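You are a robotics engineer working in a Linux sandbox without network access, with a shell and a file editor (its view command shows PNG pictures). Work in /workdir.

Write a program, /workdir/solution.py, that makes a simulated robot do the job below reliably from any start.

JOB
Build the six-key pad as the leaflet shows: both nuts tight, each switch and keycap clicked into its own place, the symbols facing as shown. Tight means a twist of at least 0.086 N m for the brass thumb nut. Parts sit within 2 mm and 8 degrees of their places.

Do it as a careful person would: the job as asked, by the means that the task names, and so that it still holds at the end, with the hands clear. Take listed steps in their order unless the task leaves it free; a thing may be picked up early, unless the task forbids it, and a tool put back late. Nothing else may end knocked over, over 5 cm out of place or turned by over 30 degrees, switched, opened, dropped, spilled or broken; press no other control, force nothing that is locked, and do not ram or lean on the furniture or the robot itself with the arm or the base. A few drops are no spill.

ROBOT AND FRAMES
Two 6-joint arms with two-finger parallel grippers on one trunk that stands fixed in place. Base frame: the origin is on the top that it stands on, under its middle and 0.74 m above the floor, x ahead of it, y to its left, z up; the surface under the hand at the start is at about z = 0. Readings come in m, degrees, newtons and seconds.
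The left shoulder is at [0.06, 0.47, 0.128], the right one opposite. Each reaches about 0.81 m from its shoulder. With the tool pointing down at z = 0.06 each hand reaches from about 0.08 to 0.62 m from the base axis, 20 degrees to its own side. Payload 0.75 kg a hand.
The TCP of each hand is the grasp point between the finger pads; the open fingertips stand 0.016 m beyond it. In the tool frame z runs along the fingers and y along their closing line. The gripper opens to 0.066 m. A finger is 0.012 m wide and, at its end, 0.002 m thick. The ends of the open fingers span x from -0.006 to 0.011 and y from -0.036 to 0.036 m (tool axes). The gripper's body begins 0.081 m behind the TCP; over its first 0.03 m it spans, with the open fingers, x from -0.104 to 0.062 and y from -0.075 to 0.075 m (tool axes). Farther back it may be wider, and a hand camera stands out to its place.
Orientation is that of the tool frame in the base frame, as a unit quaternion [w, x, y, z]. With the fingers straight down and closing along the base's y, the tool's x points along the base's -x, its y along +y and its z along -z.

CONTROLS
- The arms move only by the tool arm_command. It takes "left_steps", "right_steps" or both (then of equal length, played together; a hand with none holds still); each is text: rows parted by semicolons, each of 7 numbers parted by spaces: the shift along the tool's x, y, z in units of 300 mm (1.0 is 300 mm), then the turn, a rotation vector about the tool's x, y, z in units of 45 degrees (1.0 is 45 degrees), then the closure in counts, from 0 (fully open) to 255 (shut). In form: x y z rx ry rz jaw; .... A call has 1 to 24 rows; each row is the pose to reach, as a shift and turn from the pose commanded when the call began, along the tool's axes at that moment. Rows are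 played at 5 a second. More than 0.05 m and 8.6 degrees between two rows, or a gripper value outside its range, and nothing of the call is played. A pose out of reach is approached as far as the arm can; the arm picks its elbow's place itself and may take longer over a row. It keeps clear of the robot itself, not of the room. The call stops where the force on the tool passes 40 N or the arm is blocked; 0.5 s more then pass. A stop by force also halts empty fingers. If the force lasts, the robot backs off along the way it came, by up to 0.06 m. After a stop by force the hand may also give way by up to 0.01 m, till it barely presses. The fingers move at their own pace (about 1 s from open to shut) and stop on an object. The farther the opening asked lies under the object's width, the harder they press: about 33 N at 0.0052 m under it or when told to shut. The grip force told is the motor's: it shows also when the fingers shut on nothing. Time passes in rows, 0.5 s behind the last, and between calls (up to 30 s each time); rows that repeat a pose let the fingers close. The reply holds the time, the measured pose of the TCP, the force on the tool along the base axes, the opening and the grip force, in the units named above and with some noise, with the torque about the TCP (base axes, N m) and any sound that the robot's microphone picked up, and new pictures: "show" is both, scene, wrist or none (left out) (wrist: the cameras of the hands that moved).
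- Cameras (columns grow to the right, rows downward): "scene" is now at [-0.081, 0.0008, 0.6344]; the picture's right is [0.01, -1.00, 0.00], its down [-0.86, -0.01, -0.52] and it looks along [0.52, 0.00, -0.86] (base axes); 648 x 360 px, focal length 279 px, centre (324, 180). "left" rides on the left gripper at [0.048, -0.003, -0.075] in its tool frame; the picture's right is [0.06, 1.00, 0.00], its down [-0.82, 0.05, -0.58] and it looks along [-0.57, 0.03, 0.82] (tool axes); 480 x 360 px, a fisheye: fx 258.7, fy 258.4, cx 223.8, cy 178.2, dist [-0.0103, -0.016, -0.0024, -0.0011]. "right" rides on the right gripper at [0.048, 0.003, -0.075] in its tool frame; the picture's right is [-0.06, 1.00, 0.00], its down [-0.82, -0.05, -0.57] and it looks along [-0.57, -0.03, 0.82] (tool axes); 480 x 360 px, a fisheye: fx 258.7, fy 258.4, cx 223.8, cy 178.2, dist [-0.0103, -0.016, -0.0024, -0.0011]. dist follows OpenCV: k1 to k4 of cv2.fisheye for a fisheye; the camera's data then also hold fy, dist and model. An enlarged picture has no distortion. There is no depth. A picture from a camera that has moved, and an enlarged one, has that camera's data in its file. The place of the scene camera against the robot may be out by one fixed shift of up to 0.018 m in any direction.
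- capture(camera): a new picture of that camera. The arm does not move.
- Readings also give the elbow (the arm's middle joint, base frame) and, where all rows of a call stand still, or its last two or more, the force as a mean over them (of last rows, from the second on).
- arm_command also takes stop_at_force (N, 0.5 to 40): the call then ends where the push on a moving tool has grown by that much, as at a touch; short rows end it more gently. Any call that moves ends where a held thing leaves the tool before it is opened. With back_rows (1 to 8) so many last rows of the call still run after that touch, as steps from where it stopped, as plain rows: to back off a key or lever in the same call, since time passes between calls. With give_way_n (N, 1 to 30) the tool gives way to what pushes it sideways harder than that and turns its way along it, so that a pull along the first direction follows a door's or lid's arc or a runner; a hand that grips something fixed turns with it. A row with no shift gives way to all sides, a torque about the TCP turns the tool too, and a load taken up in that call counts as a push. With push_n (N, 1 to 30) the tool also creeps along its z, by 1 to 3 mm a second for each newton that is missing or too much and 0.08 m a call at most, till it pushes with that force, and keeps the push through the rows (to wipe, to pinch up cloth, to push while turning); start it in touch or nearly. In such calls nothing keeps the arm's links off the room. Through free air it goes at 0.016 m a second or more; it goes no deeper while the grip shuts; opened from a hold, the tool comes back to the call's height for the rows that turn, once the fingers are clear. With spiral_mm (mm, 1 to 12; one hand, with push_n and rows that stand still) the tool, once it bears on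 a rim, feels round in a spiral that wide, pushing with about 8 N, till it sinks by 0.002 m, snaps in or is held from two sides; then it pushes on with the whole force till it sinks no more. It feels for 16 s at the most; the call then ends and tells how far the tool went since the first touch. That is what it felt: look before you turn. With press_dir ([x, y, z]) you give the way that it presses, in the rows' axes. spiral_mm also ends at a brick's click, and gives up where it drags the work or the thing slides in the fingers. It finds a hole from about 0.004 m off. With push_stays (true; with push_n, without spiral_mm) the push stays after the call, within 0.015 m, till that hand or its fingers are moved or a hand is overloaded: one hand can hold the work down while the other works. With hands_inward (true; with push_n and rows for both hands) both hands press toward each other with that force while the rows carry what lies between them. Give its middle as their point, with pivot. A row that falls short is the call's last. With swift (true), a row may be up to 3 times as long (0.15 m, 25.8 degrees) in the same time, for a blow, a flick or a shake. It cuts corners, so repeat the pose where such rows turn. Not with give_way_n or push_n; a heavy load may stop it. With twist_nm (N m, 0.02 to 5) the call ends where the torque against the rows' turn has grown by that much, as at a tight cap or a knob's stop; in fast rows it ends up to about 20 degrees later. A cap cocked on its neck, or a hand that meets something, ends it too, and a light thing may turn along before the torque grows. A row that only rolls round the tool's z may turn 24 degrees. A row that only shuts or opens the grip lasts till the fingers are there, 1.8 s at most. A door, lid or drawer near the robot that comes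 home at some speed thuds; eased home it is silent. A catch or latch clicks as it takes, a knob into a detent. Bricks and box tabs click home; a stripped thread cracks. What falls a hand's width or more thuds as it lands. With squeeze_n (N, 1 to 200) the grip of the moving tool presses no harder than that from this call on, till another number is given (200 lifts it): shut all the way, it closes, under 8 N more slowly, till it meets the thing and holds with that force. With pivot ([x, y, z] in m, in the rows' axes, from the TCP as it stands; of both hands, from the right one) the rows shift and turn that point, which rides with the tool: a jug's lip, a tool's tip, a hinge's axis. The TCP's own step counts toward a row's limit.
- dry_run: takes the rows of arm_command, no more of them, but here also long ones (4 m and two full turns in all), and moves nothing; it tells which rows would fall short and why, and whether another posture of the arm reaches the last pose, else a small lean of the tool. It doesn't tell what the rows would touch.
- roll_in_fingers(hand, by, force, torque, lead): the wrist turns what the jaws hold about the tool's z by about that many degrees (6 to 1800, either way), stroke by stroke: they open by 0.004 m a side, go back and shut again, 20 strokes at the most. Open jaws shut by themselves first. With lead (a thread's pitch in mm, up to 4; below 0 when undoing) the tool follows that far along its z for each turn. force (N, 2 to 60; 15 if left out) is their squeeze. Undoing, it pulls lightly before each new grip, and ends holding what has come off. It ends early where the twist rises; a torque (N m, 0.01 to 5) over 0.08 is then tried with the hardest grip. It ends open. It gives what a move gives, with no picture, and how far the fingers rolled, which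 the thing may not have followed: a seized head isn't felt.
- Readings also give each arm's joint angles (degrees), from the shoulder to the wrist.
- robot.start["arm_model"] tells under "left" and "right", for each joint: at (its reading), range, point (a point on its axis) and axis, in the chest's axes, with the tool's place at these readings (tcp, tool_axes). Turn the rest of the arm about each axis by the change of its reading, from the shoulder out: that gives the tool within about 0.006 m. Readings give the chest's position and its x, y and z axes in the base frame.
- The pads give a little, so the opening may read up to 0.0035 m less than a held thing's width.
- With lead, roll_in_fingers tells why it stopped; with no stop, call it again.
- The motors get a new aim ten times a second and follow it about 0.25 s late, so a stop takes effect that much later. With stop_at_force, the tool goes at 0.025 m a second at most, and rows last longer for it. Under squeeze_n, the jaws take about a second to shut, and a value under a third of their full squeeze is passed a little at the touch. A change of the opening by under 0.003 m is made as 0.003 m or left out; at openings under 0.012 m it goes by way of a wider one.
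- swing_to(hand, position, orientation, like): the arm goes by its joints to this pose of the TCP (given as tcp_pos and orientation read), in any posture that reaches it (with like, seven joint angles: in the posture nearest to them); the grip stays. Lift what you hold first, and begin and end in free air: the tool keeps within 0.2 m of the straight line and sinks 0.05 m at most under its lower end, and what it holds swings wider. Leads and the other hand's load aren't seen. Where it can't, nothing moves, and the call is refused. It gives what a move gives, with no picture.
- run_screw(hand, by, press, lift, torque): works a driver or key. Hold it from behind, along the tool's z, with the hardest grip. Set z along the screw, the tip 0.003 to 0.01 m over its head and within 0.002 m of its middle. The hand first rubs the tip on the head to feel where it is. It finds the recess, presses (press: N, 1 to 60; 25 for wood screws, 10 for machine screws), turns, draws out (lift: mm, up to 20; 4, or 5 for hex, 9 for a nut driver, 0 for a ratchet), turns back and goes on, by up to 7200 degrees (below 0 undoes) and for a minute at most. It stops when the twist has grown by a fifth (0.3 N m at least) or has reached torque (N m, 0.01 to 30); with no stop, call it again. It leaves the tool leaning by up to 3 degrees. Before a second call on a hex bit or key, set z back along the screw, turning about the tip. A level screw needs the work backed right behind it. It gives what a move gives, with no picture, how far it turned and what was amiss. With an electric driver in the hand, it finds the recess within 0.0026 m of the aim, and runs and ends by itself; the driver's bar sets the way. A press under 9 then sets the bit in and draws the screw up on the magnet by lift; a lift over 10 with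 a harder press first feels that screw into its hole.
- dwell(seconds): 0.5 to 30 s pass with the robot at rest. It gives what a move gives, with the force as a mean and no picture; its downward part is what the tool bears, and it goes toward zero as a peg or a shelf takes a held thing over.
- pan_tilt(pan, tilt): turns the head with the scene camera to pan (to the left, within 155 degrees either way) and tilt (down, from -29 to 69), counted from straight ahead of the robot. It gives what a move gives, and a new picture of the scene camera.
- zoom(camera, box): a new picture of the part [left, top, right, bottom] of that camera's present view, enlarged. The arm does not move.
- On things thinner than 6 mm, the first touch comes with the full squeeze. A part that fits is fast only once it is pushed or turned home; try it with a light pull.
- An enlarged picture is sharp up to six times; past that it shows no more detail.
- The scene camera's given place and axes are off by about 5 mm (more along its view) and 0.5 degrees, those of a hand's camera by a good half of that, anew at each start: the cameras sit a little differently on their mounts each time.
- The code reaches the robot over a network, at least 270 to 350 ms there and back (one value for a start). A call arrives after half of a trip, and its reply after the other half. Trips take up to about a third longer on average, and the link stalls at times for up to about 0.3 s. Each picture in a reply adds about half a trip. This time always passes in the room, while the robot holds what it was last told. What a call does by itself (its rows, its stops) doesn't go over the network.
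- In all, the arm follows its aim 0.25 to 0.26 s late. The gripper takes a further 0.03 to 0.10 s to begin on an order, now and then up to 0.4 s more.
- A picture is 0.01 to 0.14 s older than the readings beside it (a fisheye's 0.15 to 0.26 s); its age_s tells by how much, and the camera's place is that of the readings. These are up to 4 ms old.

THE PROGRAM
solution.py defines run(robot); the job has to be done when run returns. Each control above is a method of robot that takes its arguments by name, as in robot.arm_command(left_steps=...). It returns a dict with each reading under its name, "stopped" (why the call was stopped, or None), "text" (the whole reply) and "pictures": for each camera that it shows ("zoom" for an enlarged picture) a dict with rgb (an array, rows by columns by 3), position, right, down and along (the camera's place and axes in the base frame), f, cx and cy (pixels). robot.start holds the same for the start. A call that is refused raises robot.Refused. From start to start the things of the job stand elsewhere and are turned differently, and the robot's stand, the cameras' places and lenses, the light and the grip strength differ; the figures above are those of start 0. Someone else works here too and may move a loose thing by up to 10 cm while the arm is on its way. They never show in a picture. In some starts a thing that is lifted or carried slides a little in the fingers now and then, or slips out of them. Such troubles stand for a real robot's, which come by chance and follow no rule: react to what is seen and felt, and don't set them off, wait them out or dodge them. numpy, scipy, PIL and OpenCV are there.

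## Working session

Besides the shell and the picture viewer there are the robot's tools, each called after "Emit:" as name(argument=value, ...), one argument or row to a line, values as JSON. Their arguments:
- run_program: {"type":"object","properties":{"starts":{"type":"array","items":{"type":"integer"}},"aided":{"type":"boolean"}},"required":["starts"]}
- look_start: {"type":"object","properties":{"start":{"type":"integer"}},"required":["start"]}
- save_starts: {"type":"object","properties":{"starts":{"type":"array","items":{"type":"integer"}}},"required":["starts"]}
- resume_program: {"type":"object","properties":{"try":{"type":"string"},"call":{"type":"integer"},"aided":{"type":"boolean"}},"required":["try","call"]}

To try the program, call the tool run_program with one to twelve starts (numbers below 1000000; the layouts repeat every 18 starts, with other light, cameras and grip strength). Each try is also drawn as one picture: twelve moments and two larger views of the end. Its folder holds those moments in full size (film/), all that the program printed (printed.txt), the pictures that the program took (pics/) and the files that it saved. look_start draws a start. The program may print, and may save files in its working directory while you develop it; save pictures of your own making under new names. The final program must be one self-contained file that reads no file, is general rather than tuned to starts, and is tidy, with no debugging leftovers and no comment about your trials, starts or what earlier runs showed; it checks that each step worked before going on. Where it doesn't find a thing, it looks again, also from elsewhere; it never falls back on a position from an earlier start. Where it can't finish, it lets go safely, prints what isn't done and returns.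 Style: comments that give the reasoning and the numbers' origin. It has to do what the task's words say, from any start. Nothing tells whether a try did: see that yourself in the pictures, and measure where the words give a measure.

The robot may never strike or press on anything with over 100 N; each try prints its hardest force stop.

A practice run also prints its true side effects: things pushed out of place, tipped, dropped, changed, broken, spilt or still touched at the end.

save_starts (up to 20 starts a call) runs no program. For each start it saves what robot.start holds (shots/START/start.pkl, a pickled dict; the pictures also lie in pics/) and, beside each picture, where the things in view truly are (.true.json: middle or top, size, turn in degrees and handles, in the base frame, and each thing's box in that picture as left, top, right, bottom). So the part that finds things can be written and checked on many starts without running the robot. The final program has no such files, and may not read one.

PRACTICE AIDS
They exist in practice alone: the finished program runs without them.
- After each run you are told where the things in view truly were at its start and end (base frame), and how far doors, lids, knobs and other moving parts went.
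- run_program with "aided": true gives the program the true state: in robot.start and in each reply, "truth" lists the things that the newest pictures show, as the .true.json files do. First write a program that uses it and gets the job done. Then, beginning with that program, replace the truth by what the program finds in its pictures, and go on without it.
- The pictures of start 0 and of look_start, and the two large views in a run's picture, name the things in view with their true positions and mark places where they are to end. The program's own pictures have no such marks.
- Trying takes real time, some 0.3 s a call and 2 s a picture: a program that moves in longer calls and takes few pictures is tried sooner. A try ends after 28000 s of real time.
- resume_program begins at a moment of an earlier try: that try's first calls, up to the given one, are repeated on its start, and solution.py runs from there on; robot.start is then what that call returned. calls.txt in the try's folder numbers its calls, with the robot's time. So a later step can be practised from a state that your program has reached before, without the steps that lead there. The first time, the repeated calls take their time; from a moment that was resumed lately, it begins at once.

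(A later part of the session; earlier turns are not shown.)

```bash
cd /workdir; cat src/h_plan.py src/i_sight.py
```

```text
from g_hand import *


# ---------------------------------------------------------------- choosing grasps and places

BACK = 0.03             # the hand comes in along its fingers from this far
UPRIGHT = 45            # a part that tilts less than this can be taken as it is to be seated


class Grasp:
    """A way for a hand to hold a part: the tool's pose in the part's frame, and widths in mm."""

    def __init__(self, hand, purpose, tool, width, opening, cost):
        self.hand, self.purpose, self.tool = hand, purpose, tool
        self.width, self.opening, self.cost = width, opening, cost


def next_rest(part, tilted):
    """The pose, one step nearer to upright, to lay a piece down in."""
    return max((rest for rest in part.rests if rest < tilted - 20), default=0.0)


def board_holds(board, T):
    for (x, y, yaw, width), (i, z), lean in product(board.places, enumerate(board.depths), (0, 12, -12, 24, -24)):
        place = shift(x * MM, y * MM) @ turn("z", yaw)
        # Where a board leans across the jaws, the hand goes along with only two thirds of that.
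        slope = np.arcsin((T @ place)[2, 1]) / DEG
        for roll, flip in product((0,) if abs(slope) < 10 else (0, -slope / 3), (0, 180)):
            depth = z + 2 * abs(np.sin(lean * DEG)) - width / 2 * abs(np.tan(roll * DEG))
            yield ((x / 35) ** 2 + (y / 20) ** 2 + (lean / 12) ** 2 + i * 0.7 + abs(roll) / 4, width,
                   place @ shift(z=depth * MM) @ turn("x", roll) @ turn("y", lean) @ turn("z", flip) @ DOWN)


def piece_holds(piece, T, purpose):
    """To "seat" a piece, the fingers lie along its axis. To "move" it, they come from above.

    To "roll" it over, they lean toward its top, so that leaning the other way stands it up.
    """
    round_ = isinstance(piece, Nut)
    first = bearing(T[2, :2]) if round_ and tilt(T) > UPRIGHT else 0
    for yaw in first + np.arange(0, 360, 30 if round_ and abs(T[2, 2]) > 0.7 else 90):
        facing = turn("z", yaw)
        up = (T @ facing)[2, :3]
        if abs(up[1]) > 0.35:
            continue
        tilted = np.arctan2(-up[0], up[2]) / DEG
        level = facing @ shift(*piece.middle) @ turn("y", -tilted)
        if purpose == "seat":
            # A nut sits on the axis of the wrist's roll, and the others in the middle of the pads.
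            aside, leans = (-TIPS[0, 3], (0,)) if round_ else (0, (0, 10, -10, 20, -20))
            for lean in leans:
                tips = shift(aside, 0, piece.tips + 5 * MM * abs(np.sin(lean * DEG)))
                yield (lean / 8) ** 2, piece.width, facing @ tips @ turn("y", lean) @ DOWN
        elif purpose == "roll":
            for lean in np.copysign((42, 37, 32), tilted):
                # The camera's side of the gripper can go lower than the bracket's.
                after = lean - tilted + np.copysign(next_rest(piece, abs(tilted)), tilted)
                yield ((lean + after + 12) / 12) ** 2, piece.width, level @ turn("y", lean) @ DOWN @ shift(z=2 * MM)
        else:
            for lean in (0, 12, -12, 24, -24, 36, -36):
                yield (lean / 20) ** 2, piece.width, level @ turn("y", lean) @ DOWN @ shift(z=2 * MM)
                if isinstance(piece, Switch) and 80 < abs(tilted) < 120:
                    # Close by a wall, it can still be had between its stem and its pin, 18.7 mm apart.
                    yield 6 + (lean / 20) ** 2, 18.7, (shift(z=0.9 * MM) @ level @ turn("z", 90) @ turn("y", lean)
                                                       @ DOWN @ shift(z=4.5 * MM))


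def holds(part, T, purpose):
    """Ways to hold a part at pose T, the simplest first: a cost, the width and the tool's pose in its frame."""
    found = board_holds(part, T) if isinstance(part, Board) else piece_holds(part, T, purpose)
    return sorted(found, key=lambda hold: hold[0])


def strain(hand, goal, gap, part, way=None):
    """How awkward a tool pose is: about 0 for an easy one, and infinite where it can't be had.

    The hand comes along its fingers, or straight down by `way` metres.
    """
    before = goal @ shift(z=-BACK) if way is None else shift(z=way) @ goal
    if max(hand.stretch(goal), hand.stretch(before)) > 0.602:
        return np.inf
    room, height = hand.clearance([goal, pose(goal[:3, :3], (goal[:3, 3] + before[:3, 3]) / 2), before], gap, part)
    if room < 0.4 * MM or height < -0.3 * MM:
        return np.inf
    q = hand.joints(goal)
    if q is None or hand.joints(before) is None:
        return np.inf
    excess = np.array([(hand.stretch(goal) - 0.53) / 0.028, (40 - q[4]) / 10, abs(q[3]) / 70, abs(q[5]) / 250,
                       (10 - hand.headroom(q)) / 4, (4 * MM - room) / (1.8 * MM), (0.6 * MM - height) / MM])
    return float((excess.clip(0) ** 2).sum())


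def release_height(part, tool, width):
    """Fingertips that reach far under a board have to let it go higher up on the studs."""
    if not isinstance(part, Board):
        return 0.0
    return max(0.0, (part.depths[0] - 1) * MM - apply(tool, rect(11, width, 0) * MM)[:, 2].min())


def choose_seat(hand, part, tool, width):
    """The strain at the least awkward of a part's like-looking seats, and that seat in the pad's frame."""
    best, height = (np.inf, None), release_height(part, tool, width)
    if height > part.landing:
        return best
    for yaw in np.linspace(0, 360, min(part.turns, 12), endpoint=False):
        seat = part.seat @ turn("z", yaw)
        # On switches and caps the jaws close across the row, where there is room.
        if isinstance(part, (Board, Nut)) or abs((seat @ tool)[1, 1]) > 0.7:
            cost = strain(hand, shift(z=height) @ hand.room.base.pose @ seat @ tool, width + 8, part, part.entry + 0.012)
            best = min(best, (cost, seat), key=lambda found: found[0])
    return best


def best_grasp(hands, part, T, purpose, limit=np.inf):
    """The least costly grasp of a part at pose T, or None."""
    low = apply(T, part.shape.corners)[:, 2].min()
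    if low < 1.5 * MM:      # it lies on the table, whatever the cameras make of its height
        T = shift(z=-low) @ T
    best = None
    for cost, width, tool in holds(part, T, purpose):
        for hand in hands:
            for spare in (12, 8, 5):        # mm by which the jaws open wider than the part
                total = cost + (12 - spare) / 5
                if total >= limit:
                    break
                total += strain(hand, T @ tool, width + spare, part)
                if total < limit and purpose == "seat":
                    total += choose_seat(hand, part, tool, width)[0]
                if total < limit:
                    best, limit = Grasp(hand, purpose, tool, width, width + spare, total), total
    return best


def seating_costs(hands, part):
    """For each hand, the least that seating a part costs it, however well the part lies."""
    return {hand: min(cost + choose_seat(hand, part, tool, width)[0]
                      for cost, width, tool in holds(part, np.eye(4), "seat")[:24]) for hand in hands}


def next_grasp(hands, part, T, limit=np.inf):
    """The grasp that takes a part at pose T a step on toward its seat, or None."""
    return best_grasp(hands, part, T, "seat" if tilt(T) < UPRIGHT else "roll", limit)


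def choose_grasp(hands, part):
    """Takes a part a step on if that is easy enough, and else moves it to a better place first."""
    least = min(seating_costs(hands, part).values())
    if least == np.inf:
        raise Trouble("neither hand can reach its seat")
    onward = next_grasp(hands, part, part.pose)
    # What it is worth to save a move, in units of strain; a thin board is hard to get up again.
    worth = (10 if isinstance(part, Board) else 4) + least * (tilt(part.pose) < UPRIGHT)
    limit = np.inf if onward is None else onward.cost - worth
    return best_grasp(hands, part, part.pose, "move", limit) or onward


def free_spots(hand, taker, part):
    """Bare places on the table that both hands reach, the best first."""
    xs, ys = np.meshgrid(np.arange(0.06, 0.47, 0.01), np.arange(-0.3, 0.301, 0.01))
    points = np.c_[xs.ravel(), ys.ravel(), np.full(xs.size, 2 * MM)]
    room = hand.room.clearance(points, part, limit=0.06)
    costs = ((0.06 - room) / 0.02) ** 2 + np.linalg.norm(points - hand.pose[:3, 3], axis=1) / 0.25
    for arm in (hand, taker):
        reach = np.linalg.norm(points - arm.shoulder, axis=1)
        costs += ((reach - 0.53).clip(0) / 0.028) ** 2 + ((0.36 - reach).clip(0) / 0.05) ** 2
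    costs[room < 0.02] = np.inf
    while costs.min() < 30:
        best = points[costs.argmin()]
        yield best
        costs[np.linalg.norm(points - best, axis=1) < 0.025] = np.inf


def choose_spot(hands, hand, rest):
    """A pose on the table, tilted by `rest`, for the part in the hand, from which the next step is easy."""
    part, tool = hand.held, inverse(hand.grasp)
    seating = seating_costs(hands, part)
    taker = min(hands, key=lambda other: seating[other] - (other is hand))
    # Of the sides that it can lie on, the one that leaves the hand most nearly upright.
    first = -bearing(tool[:2, 1]) if isinstance(part, Nut) else 0
    laid = min((part.lying(0, 0, 0, rest) @ turn("z", first + yaw) for yaw in range(0, 360, 90)),
               key=lambda T: (T @ tool)[2, 2])
    # Fingertips that reach under the part touch the table first.
    laid = shift(z=max(0, -apply(laid @ tool, rect(11, hand.gap + 14, 0) * MM)[:, 2].min())) @ laid
    best, limit, outline = None, np.inf, part.shape.samples(8 * MM)
    for tried, spot in enumerate(islice(free_spots(hand, taker, part), 40)):
        for yaw in range(0, 360, 15 if isinstance(part, Board) else 30):
            T = shift(*spot[:2]) @ turn("z", yaw) @ laid
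            room = hand.room.clearance(apply(T, outline), part).min()
            cost = tried * 0.2 + (max(0, 0.014 - room) / 0.005) ** 2 if room > 4 * MM else np.inf
            if cost < limit:
                cost += strain(hand, T @ tool, hand.gap + 10, part, 0.02)
            if cost < limit:
                onward = next_grasp([taker], part, T, min(limit - cost, 15 + seating[taker]))
                cost += 50 if onward is None else onward.cost
            if cost < limit:
                best, limit = T, cost
        if limit < tried * 0.5 + 1 + seating[taker] * (rest < UPRIGHT):
            break
    if best is None:
        raise Trouble("there is no place to put it down")
    return best
from h_plan import *


# ---------------------------------------------------------------- looking closely with a hand's camera

# Shares of a model's edges that a picture confirms: right fits have 0.7 to 1, wrong ones up to 0.5.
GOOD, FAIR = 0.68, 0.52


def vantages(hand, point, turns, aims, margin):
    """For each turn of the hand (yaw, pitch, roll), a free pose from which its camera sees a point.

    Each aim is a distance, and how far ahead of the fingers' direction the point lies (as a sine).
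    """
    for yaw, pitch, roll in turns:
        R = turn("z", bearing(point - hand.shoulder) + yaw) @ DOWN @ turn("y", pitch) @ turn("x", roll)
        for span, ahead in aims:
            goal = shift(*point - apply(R, hand.camera[:3, 3] + span * unit(np.array([-ahead, 0, 0.9])))) @ R
            if hand.joints(goal) is not None and min(hand.clearance([goal], FULL_GAP)) > margin:
                yield goal
                break


def sight_landmark(hand, sightings):
    """Looks at the bare base from all round, and calibrates the arm by what it sees."""
    base, own = hand.room.base, 0
    turns = ((0, 0, 0), (-45, 10, -15), (-100, -10, 15), (-150, 0, 0), (0, -15, 0), (45, -15, 15), (100, 10, -15),
             (150, 0, 10), (20, 20, 0), (-20, 20, 20))
    aims = ((0.18, 0.42), (0.22, 0.42), (0.26, 0.3), (0.26, 0.6), (0.3, 0.8))
    for goal in vantages(hand, apply(base.pose, (0, 0, DECK_Z * MM)), turns, aims, 0.025):
        hand.travel(goal, 0.025)
        picture = hand.look(apply(base.pose, base.shape.corners), 0.03 if own < 3 else 0.015)
        # At first the hand may be off by 12 degrees and some centimetres.
        yaws, heights, reach = (range(-12, 13, 3), (-0.015, 0, 0.015), 0.04) if own < 3 else ((-3, 0, 3), (0,), 0.015)
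        guesses = [shift(z=z) @ swivel(base.pose, yaw) for yaw in yaws for z in heights]
        fit = search_closely(picture, base.shape, guesses, reach, 2.5 * MM, near(0.03, 10),
                             hand.screen(base.pose[:3, 3], 0.1, base), 5)
        if fit.share > FAIR:
            own += 1
            sightings.append(Sighting(hand, hand.q, base, picture, fit))
            calibrate(sightings)
        if own == 8:
            break
    if own < 2:
        raise Trouble(f"the {hand.side} camera does not find the base")


def best_fit(picture, shape, stages, screen):
    """Searches in stages, each of guesses, reach and prior, till a fit is good. None if none is fair."""
    best = None
    for guesses, reach, prior in stages:
        fit = search_closely(picture, shape, guesses, reach, max(0.7 * MM, shape.radius / 80), prior, screen)
        best = fit if best is None or fit.share > best.share + 0.03 else best
        if best.share > GOOD:
            break
    return best if best.share > FAIR else None


def read_symbol(picture, part, T, screen):
    """Of the poses that only a symbol tells from T, the one that the picture shows."""
    fits = [refine(picture, part.shape, facing, partial(near(0.3 * MM, 1), facing), (4, 2), screen)
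            for facing in part.facings(T)]
    return max(fits, key=lambda fit: fit.share).pose if len(fits) > 1 else T


def sight_loose(hand, part, reach):
    """Finds a part that lies within `reach` of where it was, though maybe on another side."""
    T = part.pose
    picture = hand.look(apply(T, part.shape.corners), reach + 2 * MM)
    screen = hand.screen(T[:3, 3], part.shape.radius, part)
    if isinstance(part, Board):
        stages = [([shift(z=z * MM) @ swivel(T, yaw) @ turn("x", roll) for z in (-4, 0, 4) for yaw in yaws for roll in rolls],
                   reach, near(5 * MM, 5)) for yaws, rolls in (((-2, 0, 2), (0,)), (range(-8, 9, 2), (-12, 0, 12)))]
    else:
        middle, level = apply(T, part.middle), apply(T, part.shape.corners)[:, 2].min()
        stages = [([swivel(T, yaw) for yaw in (-10, 0, 10)], reach, resting(1.5 * MM, 2)),
                  (part.guesses(middle, level, part.rests), reach + 4 * MM, resting(2 * MM, 3)),
                  (part.guesses(middle, level, range(0, 180, 15)), reach + 4 * MM, near(6 * MM, 15))]
    fit = best_fit(picture, part.blank, stages, screen)
    if fit is None:
        raise Trouble("it is not where it was last seen")
    part.pose = part.like(read_symbol(picture, part, fit.pose, screen), T)


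def sight_held(hand):
    """Finds how the held part sits in the fingers; it can slide, and turn about the closing line."""
    part, T = hand.held, hand.pose @ hand.grasp
    picture = hand.look(apply(T, part.shape.corners), 6 * MM)
    step = 3 if isinstance(part, Board) else 10

    def turned(steps):
        return [hand.pose @ shift(z=-2 * MM) @ turn("y", step * i) @ shift(z=2 * MM) @ hand.grasp for i in steps]

    stages = [(turned((-1, 0, 1)), 3 * MM, near(3 * MM, 8)), (turned(range(-9, 10)), 8 * MM, near(5 * MM, 12))]
    fit = best_fit(picture, part.blank, stages, hand.screen(T[:3, 3], part.shape.radius, part))
    if fit is None:
        raise Trouble("it does not show between the fingers")
    hand.grasp = inverse(hand.pose) @ part.like(fit.pose, T) if isinstance(part, Nut) else inverse(hand.pose) @ fit.pose
    part.pose = hand.pose @ hand.grasp


def sight_pad(hand, part):
    """The pad's pose as it shows around a part's seat; the base slides at a touch."""
    room, plated = hand.room, hand.room.parts[1].mounted
    seat = room.base.pose @ part.seat
    picture = hand.look(apply(seat, part.shape.corners), 35 * MM)
    screen = hand.screen(seat[:3, 3], part.shape.radius + 0.04, room.base, *(p for p in room.parts if p.mounted))
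    # The reach stays under half of the keys' pitch, since they all look alike.
    stages = [([swivel(seat, yaw) @ inverse(part.seat) for yaw in yaws], reach, resting(MM, 0.3))
              for yaws, reach in (((0,), 3 * MM), (range(-15, 16, 3), 9 * MM))]
    fit = best_fit(picture, room.pad(base=not plated), stages, screen)
    if fit is None:
        raise Trouble("the pad is not where it was last seen")
    if plated and isinstance(part, Nut):        # its stud belongs to the base
        play = near(np.array([0.6, 0.6, 0.05]) * MM, (0.03, 0.03, 0.4))
        fit = refine(picture, room.pad(keys=False), fit.pose, partial(play, fit.pose), (6, 4, 3, 2), screen)
    room.base.pose = flat(fit.pose)
    return fit.pose


def sight_both(hand):
    """Finds the held part and the pad from one place, so that the camera's errors cancel."""
    sight_held(hand)
    return sight_pad(hand, hand.held)


def sight_seated(hand, part):
    """Finds a part on or just over its seat, and returns the pad's pose as seen from the same place."""
    part.mounted, part.pose = False, hand.room.base.pose @ part.seat
    pad = sight_pad(hand, part)
    guesses = [shift(z=z) @ pad @ part.seat for z in np.linspace(0, part.entry, 3)]
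    picture = hand.look(apply(guesses[1], part.shape.corners), 8 * MM)
    screen = hand.screen(part.pose[:3, 3], part.shape.radius, part)
    fit = best_fit(picture, part.blank, [(guesses[:1], 2 * MM, near(2 * MM, 3)), (guesses, 5 * MM, near(4 * MM, 8))], screen)
    if fit is None:
        raise Trouble("it does not show at its seat")
    part.pose = read_symbol(picture, part, fit.pose, screen)
    return pad
```

```bash
cd /workdir; cat src/j_skills.py src/k_job.py; cat dev/trial.py
```

```text
from i_sight import *


# ---------------------------------------------------------------- taking, laying down and mounting parts

TWIST = 0.12            # N m: well over the 0.086 asked for, and under the 0.22 at which the pads slip
NUT_GAP = 26.0          # mm: the open jaws pass round a nut with 4 mm to spare


def pinch(grasp, part):
    """From BACK over a part: looks once more from close by, goes round it and shuts the jaws."""
    hand = grasp.hand
    hand.glide(part.pose @ grasp.tool @ shift(z=-0.014))
    sight_loose(hand, part, 4 * MM)
    goal = part.pose @ grasp.tool
    hand.glide(goal @ shift(z=-2 * MM), 5 * MM)
    hand.settle(goal, 0.6 * MM, 0.5 * MM)
    if distance(hand.pose, goal) > 2.5 * MM:
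        raise Trouble("the fingers do not get round it")
    close_on(hand, part, inverse(grasp.tool), grasp.width)


def close_on(hand, part, grasp, width):
    hand.grip(part.squeeze)
    if not width - 4 < hand.gap < width + 2.5:      # the pads give by up to 3.5 mm
        raise Trouble(f"the jaws shut to {hand.gap:.1f} mm")
    hand.held, hand.grasp = part, grasp


def let_go(hand, gap):
    """Eases off any push, and opens."""
    hand.held.pose = hand.pose @ hand.grasp
    hand.glide(hand.pose)
    hand.open(gap)


def put_down(hand, T):
    """Lays the held part down at pose T, from 0.6 mm over the table."""
    part = hand.held
    hand.travel(shift(z=0.02) @ T @ inverse(hand.grasp))
    with suppress(Trouble):     # unseen, it is taken to sit as it did
        sight_held(hand)
    goal = shift(z=0.6 * MM) @ T @ inverse(hand.grasp)
    hand.glide(shift(z=2.5 * MM) @ goal, 5 * MM)
    hand.settle(goal, 3 * MM, 0.6 * MM, apply(hand.grasp, Piece.marks), tries=3)
    part.pose = shift(*apply(hand.pose, hand.grasp[:3, 3])[:2] - T[:2, 3]) @ T
    hand.open(hand.gap + 10)
    hand.glide(hand.pose @ shift(z=-BACK))


def free_roll(hand, nut, goal):
    """The widest range of the hand's spin at a pose in which its bracket meets nothing."""
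    q, sense = hand.joints(goal), np.sign(hand.told.axes[5] @ hand.told.home[:3, 2])
    widest = run = []
    for spin in range(-165, 166, 10) if q is not None else ():
        free = hand.clearance([hand.chain.tool(np.r_[q[:5], spin * sense])], NUT_GAP, nut)[0] > 1.5 * MM
        run = run + [spin] if free else []
        widest = max(widest, run, key=len)
    if len(widest) < 8:
        raise Trouble("there is no room to turn it")
    return widest[0], widest[-1], q[5] * sense


def insert(hand, seat):
    """Brings the held part over a seat (in the pad's frame), and lowers it till it has gone in."""
    part, pad = hand.held, hand.room.base.pose

    def over(height):
        return shift(z=height) @ pad @ seat @ inverse(hand.grasp)

    if isinstance(part, Nut):       # the first stroke is to be a whole one
        first, _, spin = free_roll(hand, part, over(0))
        seat = seat @ turn("z", spin - first)
    hand.travel(over(part.entry + 0.012))
    pad = sight_both(hand)
    for _ in range(5):
        hand.anchor()
        hand.glide(over(part.entry + 4 * MM), 4 * MM)
        pad = sight_both(hand)
        marks = apply(hand.grasp, part.marks)
        hand.settle(over(part.entry + 1.2 * MM), 0.35 * MM, 0.6 * MM, marks, tries=12)
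        hand.creep(over(part.landing), marks, rows=4)
        if isinstance(part, Switch):
            # Its hole leaves 0.15 mm a side, which is finer than the arm: it feels its way in.
            hand.hold(2, may_stop=True, push_n=18, spiral_mm=2)
        elif isinstance(part, Piece):
            hand.press(over(part.landing), 3, 6, 6)
        pad = sight_both(hand)
        if clicked(hand) or part.sits(part.pose, pad, part.caught):
            return pad
    raise Trouble("it does not go in")


def clicked(hand):
    return "snap" in hand.heard or "click" in hand.heard


def lower_board(hand, pad):
    board = hand.held
    height = release_height(board, inverse(hand.grasp), hand.gap) + 0.5 * MM
    hand.glide(shift(z=height - board.standing(board.pose, pad)[1]) @ hand.pose, 2 * MM)


def click_home(hand):
    """Presses harder and harder till it clicks; the robot itself stops at 40 N."""
    here = hand.pose
    for force in (10, 14, 18, 22, 26, 30, 34, 38, 42):
        if clicked(hand) or hand.press(here, force - 2, force, force, may_stop=True):
            break
    return clicked(hand)


def stroke(hand, degrees, step):
    """Turns the held nut by up to so many degrees; tells whether the twist ended that."""
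    # Pressed down, the base stays put; left free, it turns along at about 0.08 N m.
    hand.press(hand.pose, 6, 12, 12)
    for _ in range(int(np.ceil(degrees / 110))):
        stopped = hand.roll(degrees / np.ceil(degrees / 110), step, twist_nm=TWIST, may_stop=True)
        if stopped and "torque" not in stopped:
            raise Trouble(stopped)
        if stopped:
            return True
    return False


def tighten(hand, pad):
    """Runs the held nut down, some seven turns, till two strokes in a row end on the twist."""
    nut = hand.held
    first, last, _ = free_roll(hand, nut, hand.pose)
    met = False
    for _ in range(30):
        height, begun = nut.standing(nut.pose, pad)[1], hand.spin
        # A stop comes a quarter of a second late, so the last turns are slow ones.
        was, met = met, stroke(hand, last - begun, 5 if height < 2 * MM else 15)
        if was and met and hand.spin - begun < 60 and height < nut.home:
            return
        let_go(hand, NUT_GAP)
        hand.anchor()
        hand.roll(first - hand.spin)
        pad = sight_seated(hand, nut)
        if not nut.sits(nut.pose, pad, nut.caught):
            raise Trouble("it has come off its stud")
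        nut.pose = shift(*nut.pose[:3, 3]) @ turn("z", bearing(-hand.pose[:3, 0]))
        tool = shift(-TIPS[0, 3], 0, nut.tips) @ DOWN
        hand.settle(nut.pose @ tool, 0.6 * MM, MM)
        close_on(hand, nut, inverse(tool), nut.width)
    raise Trouble("it does not get tight")


def fasten(hand, pad):
    """Drives home the held part that has gone in, and lets it go."""
    part = hand.held
    if isinstance(part, Board):
        lower_board(hand, pad)
    elif isinstance(part, Nut):
        tighten(hand, pad)
        part.fast = True
    else:
        part.fast = click_home(hand)
    let_go(hand, hand.gap + 9)
    hand.lift(0.025)


def is_home(part, pad):
    """A board only has to lie in its place; a piece has to be fast there, too."""
    if isinstance(part, Board):
        return part.sits(part.pose, pad, part.home)
    return part.fast and distance(part.pose, pad @ part.seat) < 2.5 * MM
from j_skills import *


# ---------------------------------------------------------------- the job

TRIES = 7       # so often a part may go wrong before the job is given up
LEANS = [(yaw, pitch, 0) for pitch in (-15, 0, 20) for yaw in (0, -40, 40, -90, 90, -140, 140)]


class Job:
    def __init__(self, robot):
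        self.robot, self.room, self.head = robot, Room(robot.start), Head(robot)
        self.hands = [Hand(robot, side, self.room) for side in ("left", "right")]
        self.lay = 0.0      # the tilt at which the part in hand lay

    def park(self, but=None):
        for hand in self.hands:
            if hand is not but:
                hand.park()

    def go(self, hand, goal, opening):
        """Only one hand is over the work at a time."""
        self.park(but=hand)
        hand.opening = opening
        hand.travel(goal)

    def go_and_see(self, point, span):
        """Takes the nearer hand to where its camera sees a point from `span` away, or a little farther."""
        for hand in sorted(self.hands, key=lambda hand: np.linalg.norm(hand.shoulder - point)):
            for goal in vantages(hand, point, LEANS, ((span, 0.65), (span + 0.04, 0.65)), 0.012):
                self.go(hand, goal, FULL_GAP)
                return hand
        raise Trouble("no hand gets to see the place")

    # ---- finding things

    def prepare(self):
        """Calibrates the cameras and arms on the base, and finds all things."""
        for pan, tilt_down in ((0, 62), (8, 58), (-8, 58)):
            try:
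                self.robot.pan_tilt(pan=pan, tilt=tilt_down)
                self.park()
                sightings = find_landmarks(self.head.view(), self.room, self.head)
                for hand in self.hands:
                    hand.find_fingers()
                    sight_landmark(hand, sightings)
                    hand.park()
                landmark = self.room.base.pose
                self.survey(tumbled=False)
                base = self.room.base.pose
                if base is None or distance(base, landmark) > 2 * MM or angle(base, landmark) > 1:
                    raise Trouble("the base was moved while the arms were calibrated on it")
                self.room.base.pose = landmark
                return
            except Trouble as trouble:
                print(f"Looking again: {trouble}.")
                for part in self.room.parts:
                    part.pose = None
        raise Trouble("the cameras do not show the work")

    def survey(self, tumbled=True):
        """With the arms out of the way, checks where everything is."""
        self.park()
        room, view = self.room, self.head.view()
        find_leaflet(view, room)
        for thing in room.things(room.robot, room.leaflet):
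            if not thing.mounted:
                thing.pose = find_again(view, room, thing)
        find_missing(view, room, tumbled)

    def hunt(self, thing):
        """Looks for a missing thing with the scene camera, and then all over the table with the hands'."""
        self.survey()
        places = [(x, y * side, 0) for side in (1, -1) for x, y in
                  ((0.2, 0.08), (0.38, 0.08), (0.38, 0.26), (0.5, 0.3), (0.38, 0.44), (0.2, 0.26), (0.03, 0.26), (0.03, 0.09))]
        for place in np.array(places):
            if thing.pose is not None:
                return
            with suppress(Trouble):
                hand = self.go_and_see(place, 0.24)
                view = top_view(hand.look([place], 0.15))
                fingers = Thing("fingers", finger_screen(hand.gap))
                fingers.pose = hand.pose
                view.blind = cover(view, [fingers], 4)
                find_missing(view, self.room, tumbled=True)
        if thing.pose is None:
            raise Trouble(f"no camera shows the {thing.name}")

    # ---- building

    def approach(self, part):
        """Chooses a grasp and brings its hand over the part; the close look may change the choice."""
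        there = None
        for _ in range(3):
            grasp = choose_grasp(self.hands, part)
            if grasp is None and there is not None:
                break
            if grasp is None:       # the scene camera's millimetres may be all that is missing
                there = self.go_and_see(part.pose[:3, 3], 0.15)
            else:
                goal = part.pose @ grasp.tool @ shift(z=-BACK)
                if there is grasp.hand and distance(there.pose, goal) < 0.018 and angle(there.pose, goal) < 15:
                    there.opening = grasp.opening
                    return grasp
                there = grasp.hand
                self.go(there, goal, grasp.opening)
            sight_loose(there, part, 0.01)
        if grasp is None:
            raise Trouble("neither hand can get at it")
        return grasp

    def lay_down(self, hand, roll=False):
        """Puts the held part on the table, as it lay before or rolled one step nearer to upright."""
        part, tilted = hand.held, self.lay
        rest = next_rest(part, tilted) if roll else min(part.rests, key=lambda rest: abs(rest - tilted))
        put_down(hand, choose_spot(self.hands, hand, rest))

    def advance(self, part):
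        """Takes a part one step on: to a better place, nearer to upright, or home."""
        for thing in (self.room.base, part):
            if thing.pose is None:
                self.hunt(thing)
        grasp, pad = self.approach(part), self.room.base.pose
        hand, begun = grasp.hand, False
        hand.heard, self.lay = "", tilt(part.pose)
        if distance(part.pose, pad @ part.seat) < part.entry + 4 * MM:      # left there by an earlier try
            pad = sight_pad(hand, part)
            part.mounted = is_home(part, pad)
            if part.mounted:
                return
            begun = isinstance(part, Piece) and grasp.purpose == "seat" and part.sits(part.pose, pad, part.caught)
        part.fast = False
        pinch(grasp, part)
        if not begun:
            hand.lift(0.025)
            sight_held(hand)
            seat = choose_seat(hand, part, inverse(hand.grasp), hand.gap)[1] if grasp.purpose == "seat" else None
            if seat is None:
                return self.lay_down(hand, grasp.purpose == "roll")
            pad = insert(hand, seat)
        fasten(hand, pad)
        part.mounted = is_home(part, sight_seated(hand, part))
        if not part.mounted:
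            raise Trouble("it is not home")

    def free_hands(self):
        """After a mishap: lays down what a hand still holds, and backs the fingers out."""
        for hand in self.hands:
            part = hand.held
            if part is not None and hand.gap > 8:
                part.pose = hand.pose @ hand.grasp
                # What is on its stud or has clicked in would take the pad along.
                if not (isinstance(part, Piece) and distance(part.pose, self.room.base.pose @ part.seat) < part.caught + MM):
                    with suppress(Trouble):
                        hand.lift(0.025)
                        self.lay_down(hand)
                if hand.held is not None:
                    with suppress(Trouble):
                        hand.glide(shift(z=-hand.pose[2, 3]) @ hand.pose, 5 * MM, stop_at_force=8, may_stop=True)
            if hand.pose[2, 3] < 0.06 or hand.held is not None:
                hand.open(hand.gap + 8)
                with suppress(Trouble):
                    hand.lift(0.03)

    def look_over(self):
        """Checks each nut and the top of each key; one that has left its place is to be fitted again."""
        parts = self.room.parts
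        shown = [part for part, above in zip(parts[2:], [None] * 2 + parts[10:] + [None] * 6)
                 if part.mounted and not (above and above.mounted)]
        if shown:
            hand = self.go_and_see(apply(self.room.base.pose, (0, 0, 0.03)), 0.15)
        for part in shown:
            with suppress(Trouble):
                part.mounted = is_home(part, sight_seated(hand, part))

    def build(self):
        """Fits the parts in the leaflet's order, till a look over the whole pad finds all of them home."""
        parts, mishaps, steps = self.room.parts, Counter(), Counter()
        while not all(part.mounted for part in parts):
            part = next(part for part in parts if not part.mounted)
            steps[part] += 1
            if mishaps[part] >= TRIES or steps[part] > 3 * TRIES:
                raise Trouble(f"the {part.name} cannot be fitted")
            try:
                self.advance(part)
                if all(part.mounted for part in parts):
                    self.look_over()
            except (Trouble, self.robot.Refused) as trouble:
                print(f"The {part.name}: {trouble}.")
                mishaps[part] += 1
                self.free_hands()
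                with suppress(Trouble):
                    self.survey()


def run(robot):
    job = Job(robot)
    try:
        job.prepare()
        job.build()
    except (Trouble, robot.Refused) as trouble:
        print(f"Giving up: {trouble}.")
    job.free_hands()
    with suppress(Trouble):
        job.park()
    undone = [part.name for part in job.room.parts if not part.mounted]
    print("Not fitted: " + ", ".join(undone) + "." if undone else "The pad is built.")
"""dev wrapper: logs every step of src/k_job.py into trace.txt and saves overlays"""
import sys,time,traceback,os,pickle,builtins
sys.path.insert(0,'/workdir/dev')
SRC=os.environ.get('SRC','/workdir/src')
from dv import *
import k_job,j_skills,i_sight,h_plan,g_hand,f_survey
from k_job import *
MODS=[k_job,j_skills,i_sight,h_plan,g_hand,f_survey]
F=None; S={'n':0,'t':0,'pic':0,'depth':0,'truth':{}}
def L(*a):
    F.write('[%4d %6.1f] '%(S['n'],S['t'])+'  '*S['depth']+' '.join(str(x) for x in a)+'\n'); F.flush()
class Spy:
    def __init__(s,robot): s._r=robot; s.start=robot.start; s.Refused=robot.Refused
    def __getattr__(s,name):
        def f(**k):
            try: r=getattr(s._r,name)(**k)
            except s.Refused as e: L('REFUSED',name,e); raise
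            S['n']+=1; S['t']=r.get('time',S['t'])
            if 'left_wrist_force' in r: S['last']=r
            t=r.get('truth')
            if t:
                S['now']=t if isinstance(t,list) else t['things']
                for x in S['now']: S['truth'][x['name']]=x
            extra=[l for l in r.get('text','').split('\n') if l and not l.startswith(('time','left_','right_','chest','head ','head_','left joints','right joints'))] if name not in('zoom','capture','pan_tilt') else [l for l in r.get('text','').split('\n') if l.startswith('heard')]
            if extra: L('*',name,[e.replace('; the commanded pose is now the measured one','') for e in extra])
            return r
        return f
def patch(name,after=None,before=None):
    orig=getattr(k_job,name)
    def f(*a,**k):
        if before: before(*a,**k)
        S['depth']+=1
        try: r=orig(*a,**k)
        finally: S['depth']-=1
        if after: after(r,*a,**k)
        return r
    for m in MODS:
        if hasattr(m,name): setattr(m,name,f)
def method(cls,name,after=None,before=None,indent=1):
    orig=getattr(cls,name)
    def f(*a,**k):
        if before: before(*a,**k)
        S['depth']+=indent
        try: r=orig(*a,**k)
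        finally: S['depth']-=indent
        if after: after(r,*a,**k)
        return r
    setattr(cls,name,f)
def overlay(pic,shape,T,screen):
    S['pic']+=1; os.makedirs('ov',exist_ok=True)
    im=pic.rgb if T is None else draw(pic,shape,T,screen=screen,step=6)
    cv2.imwrite('ov/%03d.jpg'%S['pic'],im[...,::-1],[cv2.IMWRITE_JPEG_QUALITY,85]); return S['pic']
def fit_done(r,pic,shape,stages,screen):
    S['fit']='ov%d %s'%(overlay(pic,shape,r.pose if r else stages[0][0][0],screen),'%.2f/%d'%(r.share,r.count) if r else 'NONE')
    if r is None or r.share<.68:
        L('LOW',S['fit']); pickle.dump((pic,shape,[(g,re) for g,re,_ in stages],screen),open('ov/%03d.pkl'%S['pic'],'wb'))
def frc(h): r=S['last']; return 'F%s Tz%.2f gap%.1f'%(r[h.side+'_wrist_force'],r[h.side+'_wrist_torque'][2],h.gap)
def off(part,pad): seat=pad@part.seat; return '%s aside %.2f h %.2f'%(show(inverse(seat)@part.like(part.pose,seat)),*(x*1e3 for x in part.standing(part.pose,pad)))
def keep(key): return lambda h,*a,**k: S.__setitem__(key,{'T':a[0].pose if a and hasattr(a[0],'shape') else None,'G':h.grasp,'B':h.room.base.pose})
def install():
    patch('best_fit',fit_done)
    patch('sight_loose',lambda r,h,p,re:L('loose',S['fit'],show(inverse(S['a']['T'])@p.pose),'at',p.pose[:3,3]*1e3,'tilt %.0f'%tilt(p.pose)),keep('a'))
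    patch('sight_held',lambda r,h,*a:L('held',S['fit'],show(inverse(S['b']['G'])@h.grasp),'gap %.1f'%h.gap),keep('b'))
    patch('sight_pad',lambda r,h,p:L('pad',S['fit'],show(inverse(S['c']['B']@p.seat)@r@p.seat)),keep('c'))
    patch('sight_both',lambda r,h:L('both',off(h.held,r),frc(h)))
    patch('sight_seated',lambda r,h,p:L('seated',p.name,S['fit'],off(p,r)))
    patch('choose_grasp',lambda g,H,p:L('grasp',None if g is None else '%s %s %.1f open %.0f %s'%(g.hand.side,g.purpose,g.cost,g.opening,g.tool[:3,3]*1e3)))
    patch('choose_spot',lambda T,H,h,rest:L('spot',T[:3,3]*1e3,rest))
    patch('close_on',lambda r,h,*a:L('closed',frc(h)))
    patch('free_roll',lambda r,*a:L('roll range',r))
    patch('stroke',lambda r,h,d,s:L('stroke',round(d),s,r,'spin %.0f'%h.spin,frc(h)))
    patch('click_home',lambda r,h:L('click',r,frc(h)))
    patch('calibrate',lambda r,s:L('cal',len(s),r[-1].round(1),'max',r.max().round(1),[c.chain.offsets for c in {s[-1].camera} if hasattr(c,'chain')]))
    method(Hand,'settle',lambda r,h,g,*a,**k:L('settle',show(inverse(g)@h.pose)))
    method(Hand,'creep',lambda r,h,g,pts,**k:L('creep',(apply(h.pose,pts)-apply(g,pts)).mean(0)*1e3,'yaw %.2f'%show(inverse(g)@h.pose)[5],(h.leads+h.told.slack(h.q)[0])[:,[0,1,2,5]].T.ravel()))
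    method(Hand,'press',lambda r,h,g,*a,**k:L('press',a,frc(h),((h.pose[:3,3]-g[:3,3])*1e3)))
    method(Hand,'travel',lambda r,h,g,*a,**k:L('travel',h.side,g[:3,3]*1e3,h.q.round(0)))
    method(Hand,'find_fingers',lambda r,h:L('fingers',h.camera[:3,3]*1e3))
    method(Job,'advance',None,lambda j,p:L('=====',p.name,'cpu %.0f'%time.process_time()))
    method(Job,'survey',lambda r,j,**k:L('survey missing',[t.name for t in [j.room.base,j.room.tray,*j.room.stands,*j.room.parts] if t.pose is None],'base',None if j.room.base.pose is None else show(j.room.base.pose)))
    method(Job,'free_hands',None,lambda j:L('free hands'))
    method(Job,'hunt',None,lambda j,t:L('hunt',t.name))
    method(Job,'look_over',None,lambda j:L('look over'))
    method(Job,'__init__',lambda r,j,robot:S.__setitem__('job',j))
    def say(*a): L('PRINT',*a); builtins.print('%.0fs'%S['t'],*[str(x)[:150] for x in a])
    k_job.print=say
def main(robot,body=None):
    global F; F=open('trace.txt','w'); install(); t0=time.time(); R=Spy(robot)
    try: (body or k_job.run)(R)
    except Exception: L(traceback.format_exc()); print(traceback.format_exc()[-600:])
    R.capture(camera='scene'); pickle.dump(S.get('now'),open('truth_end.pkl','wb'))
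    print('sim %.0f s, real %.0f s, cpu %.0f s, calls %d'%(S['t'],time.time()-t0,time.process_time(),S['n']))
```

```bash
cd /workdir/runs; ls 034_start110 034_start107 | head -40; grep -v creep 034_start110/trace.txt | cut -c1-200 | sed -n 1,140p
```

```text
034_start107:
calls.txt
film
film.png
ov
pics
printed.txt
solution.py
trace.txt
truth_end.pkl

034_start110:
calls.txt
film
film.png
ov
pics
printed.txt
solution.py
trace.txt
truth_end.pkl
[   3    5.8] travel left [300.   451.01 190.  ] [  4. -21. 116.   0.  86.   4.]
[   5   10.5] travel right [ 300.   -451.39  190.  ] [  5. -21. 116.   0.  86.   4.]
[  15   10.5] cal 2 0.2 max 0.2 []
[  18   21.4] fingers [ 46.08  -1.13 -93.5 ]
[  19   26.2] travel left [247.2   43.29  84.61] [67. 24. 80.  0. 76. -0.]
[  21   27.6] cal 3 0.0 max 0.2 [array([ 0.05,  0.1 ,  0.04, -3.58,  0.17, -3.62])]
[  22   31.1] travel left [248.94  38.11  86.72] [ 75.  24.  82. -15.  73. -29.]
[  24   32.5] cal 4 0.2 max 0.4 [array([ 0.41,  0.2 , -0.27, -4.05,  0.08, -2.85])]
[  25   38.9] travel left [281.66  -3.45  84.61] [  65.   35.   62.    4.   83. -149.]
[  27   40.2] cal 5 0.5 max 0.5 [array([ 0.67, -0.  , -0.07, -4.13, -0.  , -2.32])]
[  29   48.3] travel left [240.41  58.86  74.47] [ 65.  13. 102.   4.  50.   2.]
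[  31   49.6] cal 6 0.6 max 1.2 [array([ 0.85, -0.31,  0.27, -4.36, -0.1 , -1.89])]
[  32   53.2] travel left [222.02  50.03  71.89] [ 68.  10. 108.   3.  41.  48.]
[  34   54.5] cal 7 0.5 max 1.2 [array([ 0.98, -0.15, -0.03, -4.38,  0.11, -1.67])]
[  35   59.1] travel left [252.65  -8.67  86.72] [ 62.  48.  40.  16. 106.  99.]
[  37   60.4] cal 8 0.8 max 1.6 [array([ 1.02, -0.1 ,  0.09, -4.35, -0.07, -1.56])]
[  38   64.4] travel left [241.68 -13.06  83.36] [ 72.  31.  71.  -5.  75. 160.]
[  40   65.8] cal 9 1.7 max 1.7 [array([ 0.95, -0.07,  0.3 , -4.35, -0.18, -1.68])]
[  41   72.4] travel left [255.94  19.28  90.69] [ 63.  48.  40.  10. 111.  21.]
[  43   73.7] cal 10 0.8 max 1.9 [array([ 0.91, -0.17,  0.29, -4.38, -0.16, -1.74])]
[  44   79.2] travel left [300.   451.01 190.  ] [  3. -21. 116.   4.  86.   6.]
[  47   81.6] fingers [ 41.28   1.59 -87.33]
[  48   86.8] travel right [236.59 -17.74  90.79] [69. 28. 73.  0. 79. -0.]
[  50   88.2] cal 11 0.3 max 1.8 [array([-0.52,  0.1 ,  0.05,  1.52,  1.2 , -0.59])]
[  51   92.5] travel right [236.4  -12.78  92.73] [62. 28. 76. 16. 74. 35.]
[  53   93.8] cal 12 0.4 max 2.1 [array([-0.31,  0.1 , -0.06,  1.3 ,  1.45, -0.07])]
[  54  100.5] travel right [240.72  49.51  90.79] [ 71.  42.  48.  -2.  88. 152.]
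[  56  101.8] cal 13 0.3 max 2.1 [array([-0.34,  0.25, -0.16,  1.24,  1.71, -0.1 ])]
[  58  110.2] travel right [229.94 -34.93  79.19] [70. 16. 97. -2. 51.  1.]
[  60  111.6] cal 14 0.7 max 2.1 [array([-0.39,  0.44,  0.05,  1.22,  1.47, -0.35])]
[  61  115.6] travel right [252.46 -40.18  77.09] [ 67.  13. 103.  -1.  42. -46.]
[  63  117.0] cal 15 0.9 max 2.1 [array([-0.52,  0.19, -0.02,  1.21,  1.57, -0.66])]
[  64  123.2] travel right [282.06  28.17  89.91] [  63.   36.   60.    7.   78. -157.]
[  66  124.5] cal 16 0.8 max 2.1 [array([-0.37,  0.16, -0.06,  1.22,  1.61, -0.3 ])]
[  67  131.7] travel right [248.22 -37.3  171.43] [ 70.  44.  33.  -9. 120. -22.]
[  69  133.0] cal 17 0.8 max 2.2 [array([-0.21,  0.27, -0.26,  1.22,  1.78,  0.13])]
[  70  138.9] travel right [ 300.   -451.39  190.  ] [  5. -22. 116.  -2.  84.   4.]
[  80  138.9] survey missing [] base [242.44  13.22  -0.    -0.01  -0.01  88.53]
[  80  138.9] ===== circuit board cpu 28
[  80  138.9]   grasp left seat 1.4 open 44 [-14.   0.  -1.]
[  81  161.3]   travel left [355.19 277.37  40.65] [ 27.   5. 118.  12.  54. 119.]
[  83  162.6]   loose ov1 0.98/357 [-0.04  2.25 -1.1   0.08  0.19  0.19] at [358.03 260.04  12.4 ] tilt 7
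[  83  162.6]   grasp left seat 1.4 open 44 [-14.   0.  -1.]
[  86  167.0]   loose ov2 0.97/407 [-0.26  0.07  0.08  0.02  0.06 -0.01] at [358.08 260.3   12.45] tilt 7
[  90  173.7]   settle [ 0.41  0.35  0.55 -0.41 -0.07 -0.01]
[  91  175.1]   closed F[-0.4, 0.2, 0.3] Tz-0.02 gap31.3
[  94  178.0]   held ov3 0.96/376 [-0.86 -0.17  0.44  0.36  0.05 -0.25] gap 31.3
[  97  192.0]   travel left [242.01   0.1   41.55] [ 67.  34.  71.   4.  74. -20.]
[  99  193.3]     held ov4 0.89/373 [ 0.   -0.   -0.02 -0.16  0.02 -0.02] gap 31.3
[ 100  193.3]     pad ov5 0.83/217 [ 0.34  0.52  0.07  0.01 -0.01 -0.02]
[ 100  193.3]   both [-1.34 -0.85 27.14 -0.24  0.16 -0.09] aside 1.66 h 27.38 F[1.7, -3.0, 1.0] Tz-0.01 gap31.3
[ 103  198.0]     held ov6 0.95/373 [ 0.    0.03  0.07 -0.1  -0.04  0.01] gap 31.3
[ 104  198.0]     pad ov7 0.95/226 [ 0.09  0.03  0.25  0.02 -0.    0.04]
[ 104  198.0]   both [-0.52 -0.04 15.91 -0.18 -0.06 -0.1 ] aside 0.56 h 16.01 F[0.6, 0.0, 2.3] Tz-0.01 gap31.3
[ 111  210.0]   settle [-0.08 -0.18 -0.15 -0.06  0.11 -0.06]
[ 113  212.0]     held ov8 0.96/370 [ 0.01 -0.02 -0.05  0.26  0.18  0.03] gap 31.3
[ 114  212.0]     pad ov9 0.96/237 [ 0.45 -0.11  0.19  0.03 -0.01  0.03]
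[ 114  212.0]   both [-0.1  -0.49  8.06  0.51 -0.39 -0.06] aside 0.58 h 8.65 F[-2.4, 5.0, -0.5] Tz-0.02 gap31.3
[ 120  220.9]     pad ov10 0.94/274 [ 0.12  0.19 -0.02  0.02 -0.01 -0.02]
[ 121  220.9]   seated circuit board ov11 0.97/362 [-0.19 -0.31 -0.71  0.02 -0.17 -0.02] aside 0.39 h -0.49
[ 121  220.9] ===== switch plate cpu 35
[ 121  220.9]   grasp right seat 0.1 open 44 [0.  0.  1.2]
[ 122  228.2]   travel left [300.   451.01 190.  ] [  3. -21. 116.   5.  85.   6.]
[ 123  233.1]   travel right [ 279.13 -197.38   34.25] [ 52.   8. 116.  -0.  55. -60.]
[ 125  234.4]     LOW ov12 NONE
[ 125  234.4] PRINT The switch plate: it is not where it was last seen.
[ 125  234.4] free hands
[ 128  243.2]   travel right [ 300.   -451.39  190.  ] [  5. -22. 116.  -2.  84.   4.]
[ 138  243.2] survey missing [] base [242.5   13.24  -0.    -0.    -0.    88.54]
[ 138  243.2] ===== switch plate cpu 41
[ 138  243.2]   grasp right seat 0.1 open 44 [0.  0.  1.2]
[ 139  258.1]   travel right [ 243.16 -278.08   35.09] [ 46.  -6. 133.   0.  51. -63.]
[ 141  259.5]   loose ov13 1.00/381 [-3.11 -2.22 -4.1  -0.37  0.71 -0.29] at [ 245.54 -280.02   -0.28] tilt 1
[ 141  259.5]   grasp right seat 0.1 open 44 [0.  0.  1.2]
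[ 144  263.5]   loose ov14 1.00/434 [-0.09 -0.03 -0.2  -0.23  0.05 -0.02] at [ 245.6  -280.1    -0.48] tilt 0
[ 150  272.8]   settle [ 0.19 -0.36 -0.03 -0.26  0.12 -0.12]
[ 151  274.4]   closed F[-0.2, 0.1, -0.3] Tz-0.01 gap31.5
[ 154  277.3]   held ov15 0.96/434 [ 0.31 -0.05 -0.25 -0.96 -0.13  0.05] gap 31.5
[ 155  282.8]   travel right [242.47  12.94  44.45] [ 70.  37.  67.  -0.  75. -20.]
[ 157  284.1]     held ov16 1.00/424 [-0.01 -0.01 -2.67 -0.52  0.08 -0.13] gap 31.5
[ 158  284.1]     pad ov17 1.00/212 [-0.54 -0.3   0.61  0.02  0.02 -0.  ]
[ 158  284.1]   both [ 1.27  0.28 22.95 -0.65 -0.49 -0.04] aside 1.32 h 23.67 F[0.5, 2.2, 0.5] Tz-0.03 gap31.5
[ 161  288.5]     held ov18 1.00/424 [ 0.01  0.02 -0.07  0.13  0.    0.  ] gap 31.5
[ 162  288.5]     pad ov19 1.00/216 [0.09 0.42 0.56 0.02 0.02 0.  ]
[ 162  288.5]   both [-0.22  0.19 13.73  0.35 -0.16  0.06] aside 0.35 h 13.99 F[-0.8, -0.9, 0.9] Tz-0.02 gap31.5
[ 168  299.4]       * arm_command ['stopped in row 3 (right hand): the held thing left the tool']
[ 168  299.4] PRINT The switch plate: stopped in row 3 (right hand): the held thing left the tool; the commanded pose is now the measured one.
[ 168  299.4] free hands
[ 172  308.2]   travel right [ 300.   -451.39  190.  ] [  5. -22. 116.  -2.  84.   5.]
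[ 182  308.2] survey missing ['switch plate'] base [242.51  13.24  -0.01  -0.    -0.    88.54]
[ 182  308.2] ===== switch plate cpu 50
[ 182  308.2]   hunt switch plate
[ 192  308.2]     survey missing ['switch plate'] base [242.51  13.23  -0.01   0.    -0.    88.54]
[ 193  329.4]     travel left [161.39 190.85  73.18] [ 68. -14. 134.   4.  45.   2.]
[ 196  336.0]     travel left [306.4  171.43  73.18] [ 49.   2. 117.   5.  47.   1.]
[ 199  342.5]     travel left [282.46 325.3   73.18] [ 32. -20. 139.   4.  46.   2.]
[ 201  343.8]   grasp None
[ 202  352.7]   travel left [394.95 170.26  62.88] [ 40.  13. 103.   4.  49.   2.]
[ 204  354.0]   loose ov20 0.80/355 [-0.22  0.87  9.73 13.9  -1.43 -2.09] at [456.74 116.72  30.16] tilt 44
[ 204  354.0]   grasp None
[ 204  354.0] PRINT The switch plate: neither hand can get at it.
[ 204  354.0] free hands
[ 205  361.4]   travel left [300.   451.01 190.  ] [  3. -21. 116.   4.  85.   6.]
[ 215  361.4] survey missing [] base [242.52  13.23  -0.02   0.    -0.    88.54]
[ 215  361.4] ===== switch plate cpu 69
[ 215  361.4]   grasp None
[ 216  374.4]   travel left [399.74 169.86  72.8 ] [ 40.  13. 101.   4.  51.   1.]
[ 218  375.8]   loose ov21 0.78/361 [-0.63 -2.63  0.46  0.03  0.05  1.14] at [459.98 116.51  29.58] tilt 46
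[ 218  375.8]   grasp None
[ 218  375.8] PRINT The switch plate: neither hand can get at it.
[ 218  375.8] free hands
[ 219  381.8]   travel left [300.   451.01 190.  ] [  3. -21. 116.   4.  86.   6.]
[ 229  381.8] survey missing [] base [242.52  13.24  -0.03   0.    -0.01  88.54]
[ 229  381.8] ===== switch plate cpu 76
[ 229  381.8]   grasp None
[ 230  395.2]   travel left [401.5  169.33  70.88] [ 40.  13. 101.   4.  51.   2.]
[ 232  396.6]   loose ov22 0.77/372 [ 0.81  2.81  0.6  -0.11  0.05  1.4 ] at [458.07 116.88  31.78] tilt 46
[ 232  396.6]   grasp None
[ 232  396.6] PRINT The switch plate: neither hand can get at it.
[ 232  396.6] free hands
[ 233  402.7]   travel left [300.   451.01 190.  ] [  3. -21. 116.   4.  86.   6.]
[ 243  402.7] survey missing [] base [242.52  13.24  -0.03   0.    -0.01  88.54]
[ 243  402.7] ===== switch plate cpu 83
[ 243  402.7]   grasp None
[ 244  415.8]   travel left [399.55 170.    73.01] [ 40.  13. 101.   4.  51.   1.]
[ 246  417.2]   loose ov23 0.77/363 [-0.24 -2.97  0.72 -0.01  0.06  1.61] at [460.16 117.21  29.74] tilt 46
[ 246  417.2]   grasp None
[ 246  417.2] PRINT The switch plate: neither hand can get at it.
[ 246  417.2] free hands
[ 247  423.5]   travel left [300.   451.01 190.  ] [  3. -21. 116.   4.  85.   6.]
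[ 257  423.5] survey missing [] base [242.53  13.23  -0.04   0.    -0.01  88.54]
[ 257  423.5] ===== switch plate cpu 90
[ 257  423.5]   grasp None
[ 258  436.9]   travel left [401.45 169.93  70.85] [ 40.  13. 101.   4.  51.   2.]
[ 260  438.2]   loose ov24 0.78/360 [-0.49 -2.88  0.42 -0.25  0.17  0.02] at [461.95 117.1   27.42] tilt 46
[ 260  438.2]   grasp None
[ 260  438.2] PRINT The switch plate: neither hand can get at it.
[ 260  438.2] free hands
[ 261  444.5]   travel left [300.   451.01 190.  ] [  3. -21. 116.   4.  85.   6.]
[ 271  444.5] survey missing [] base [242.53  13.24  -0.04   0.    -0.01  88.54]
```

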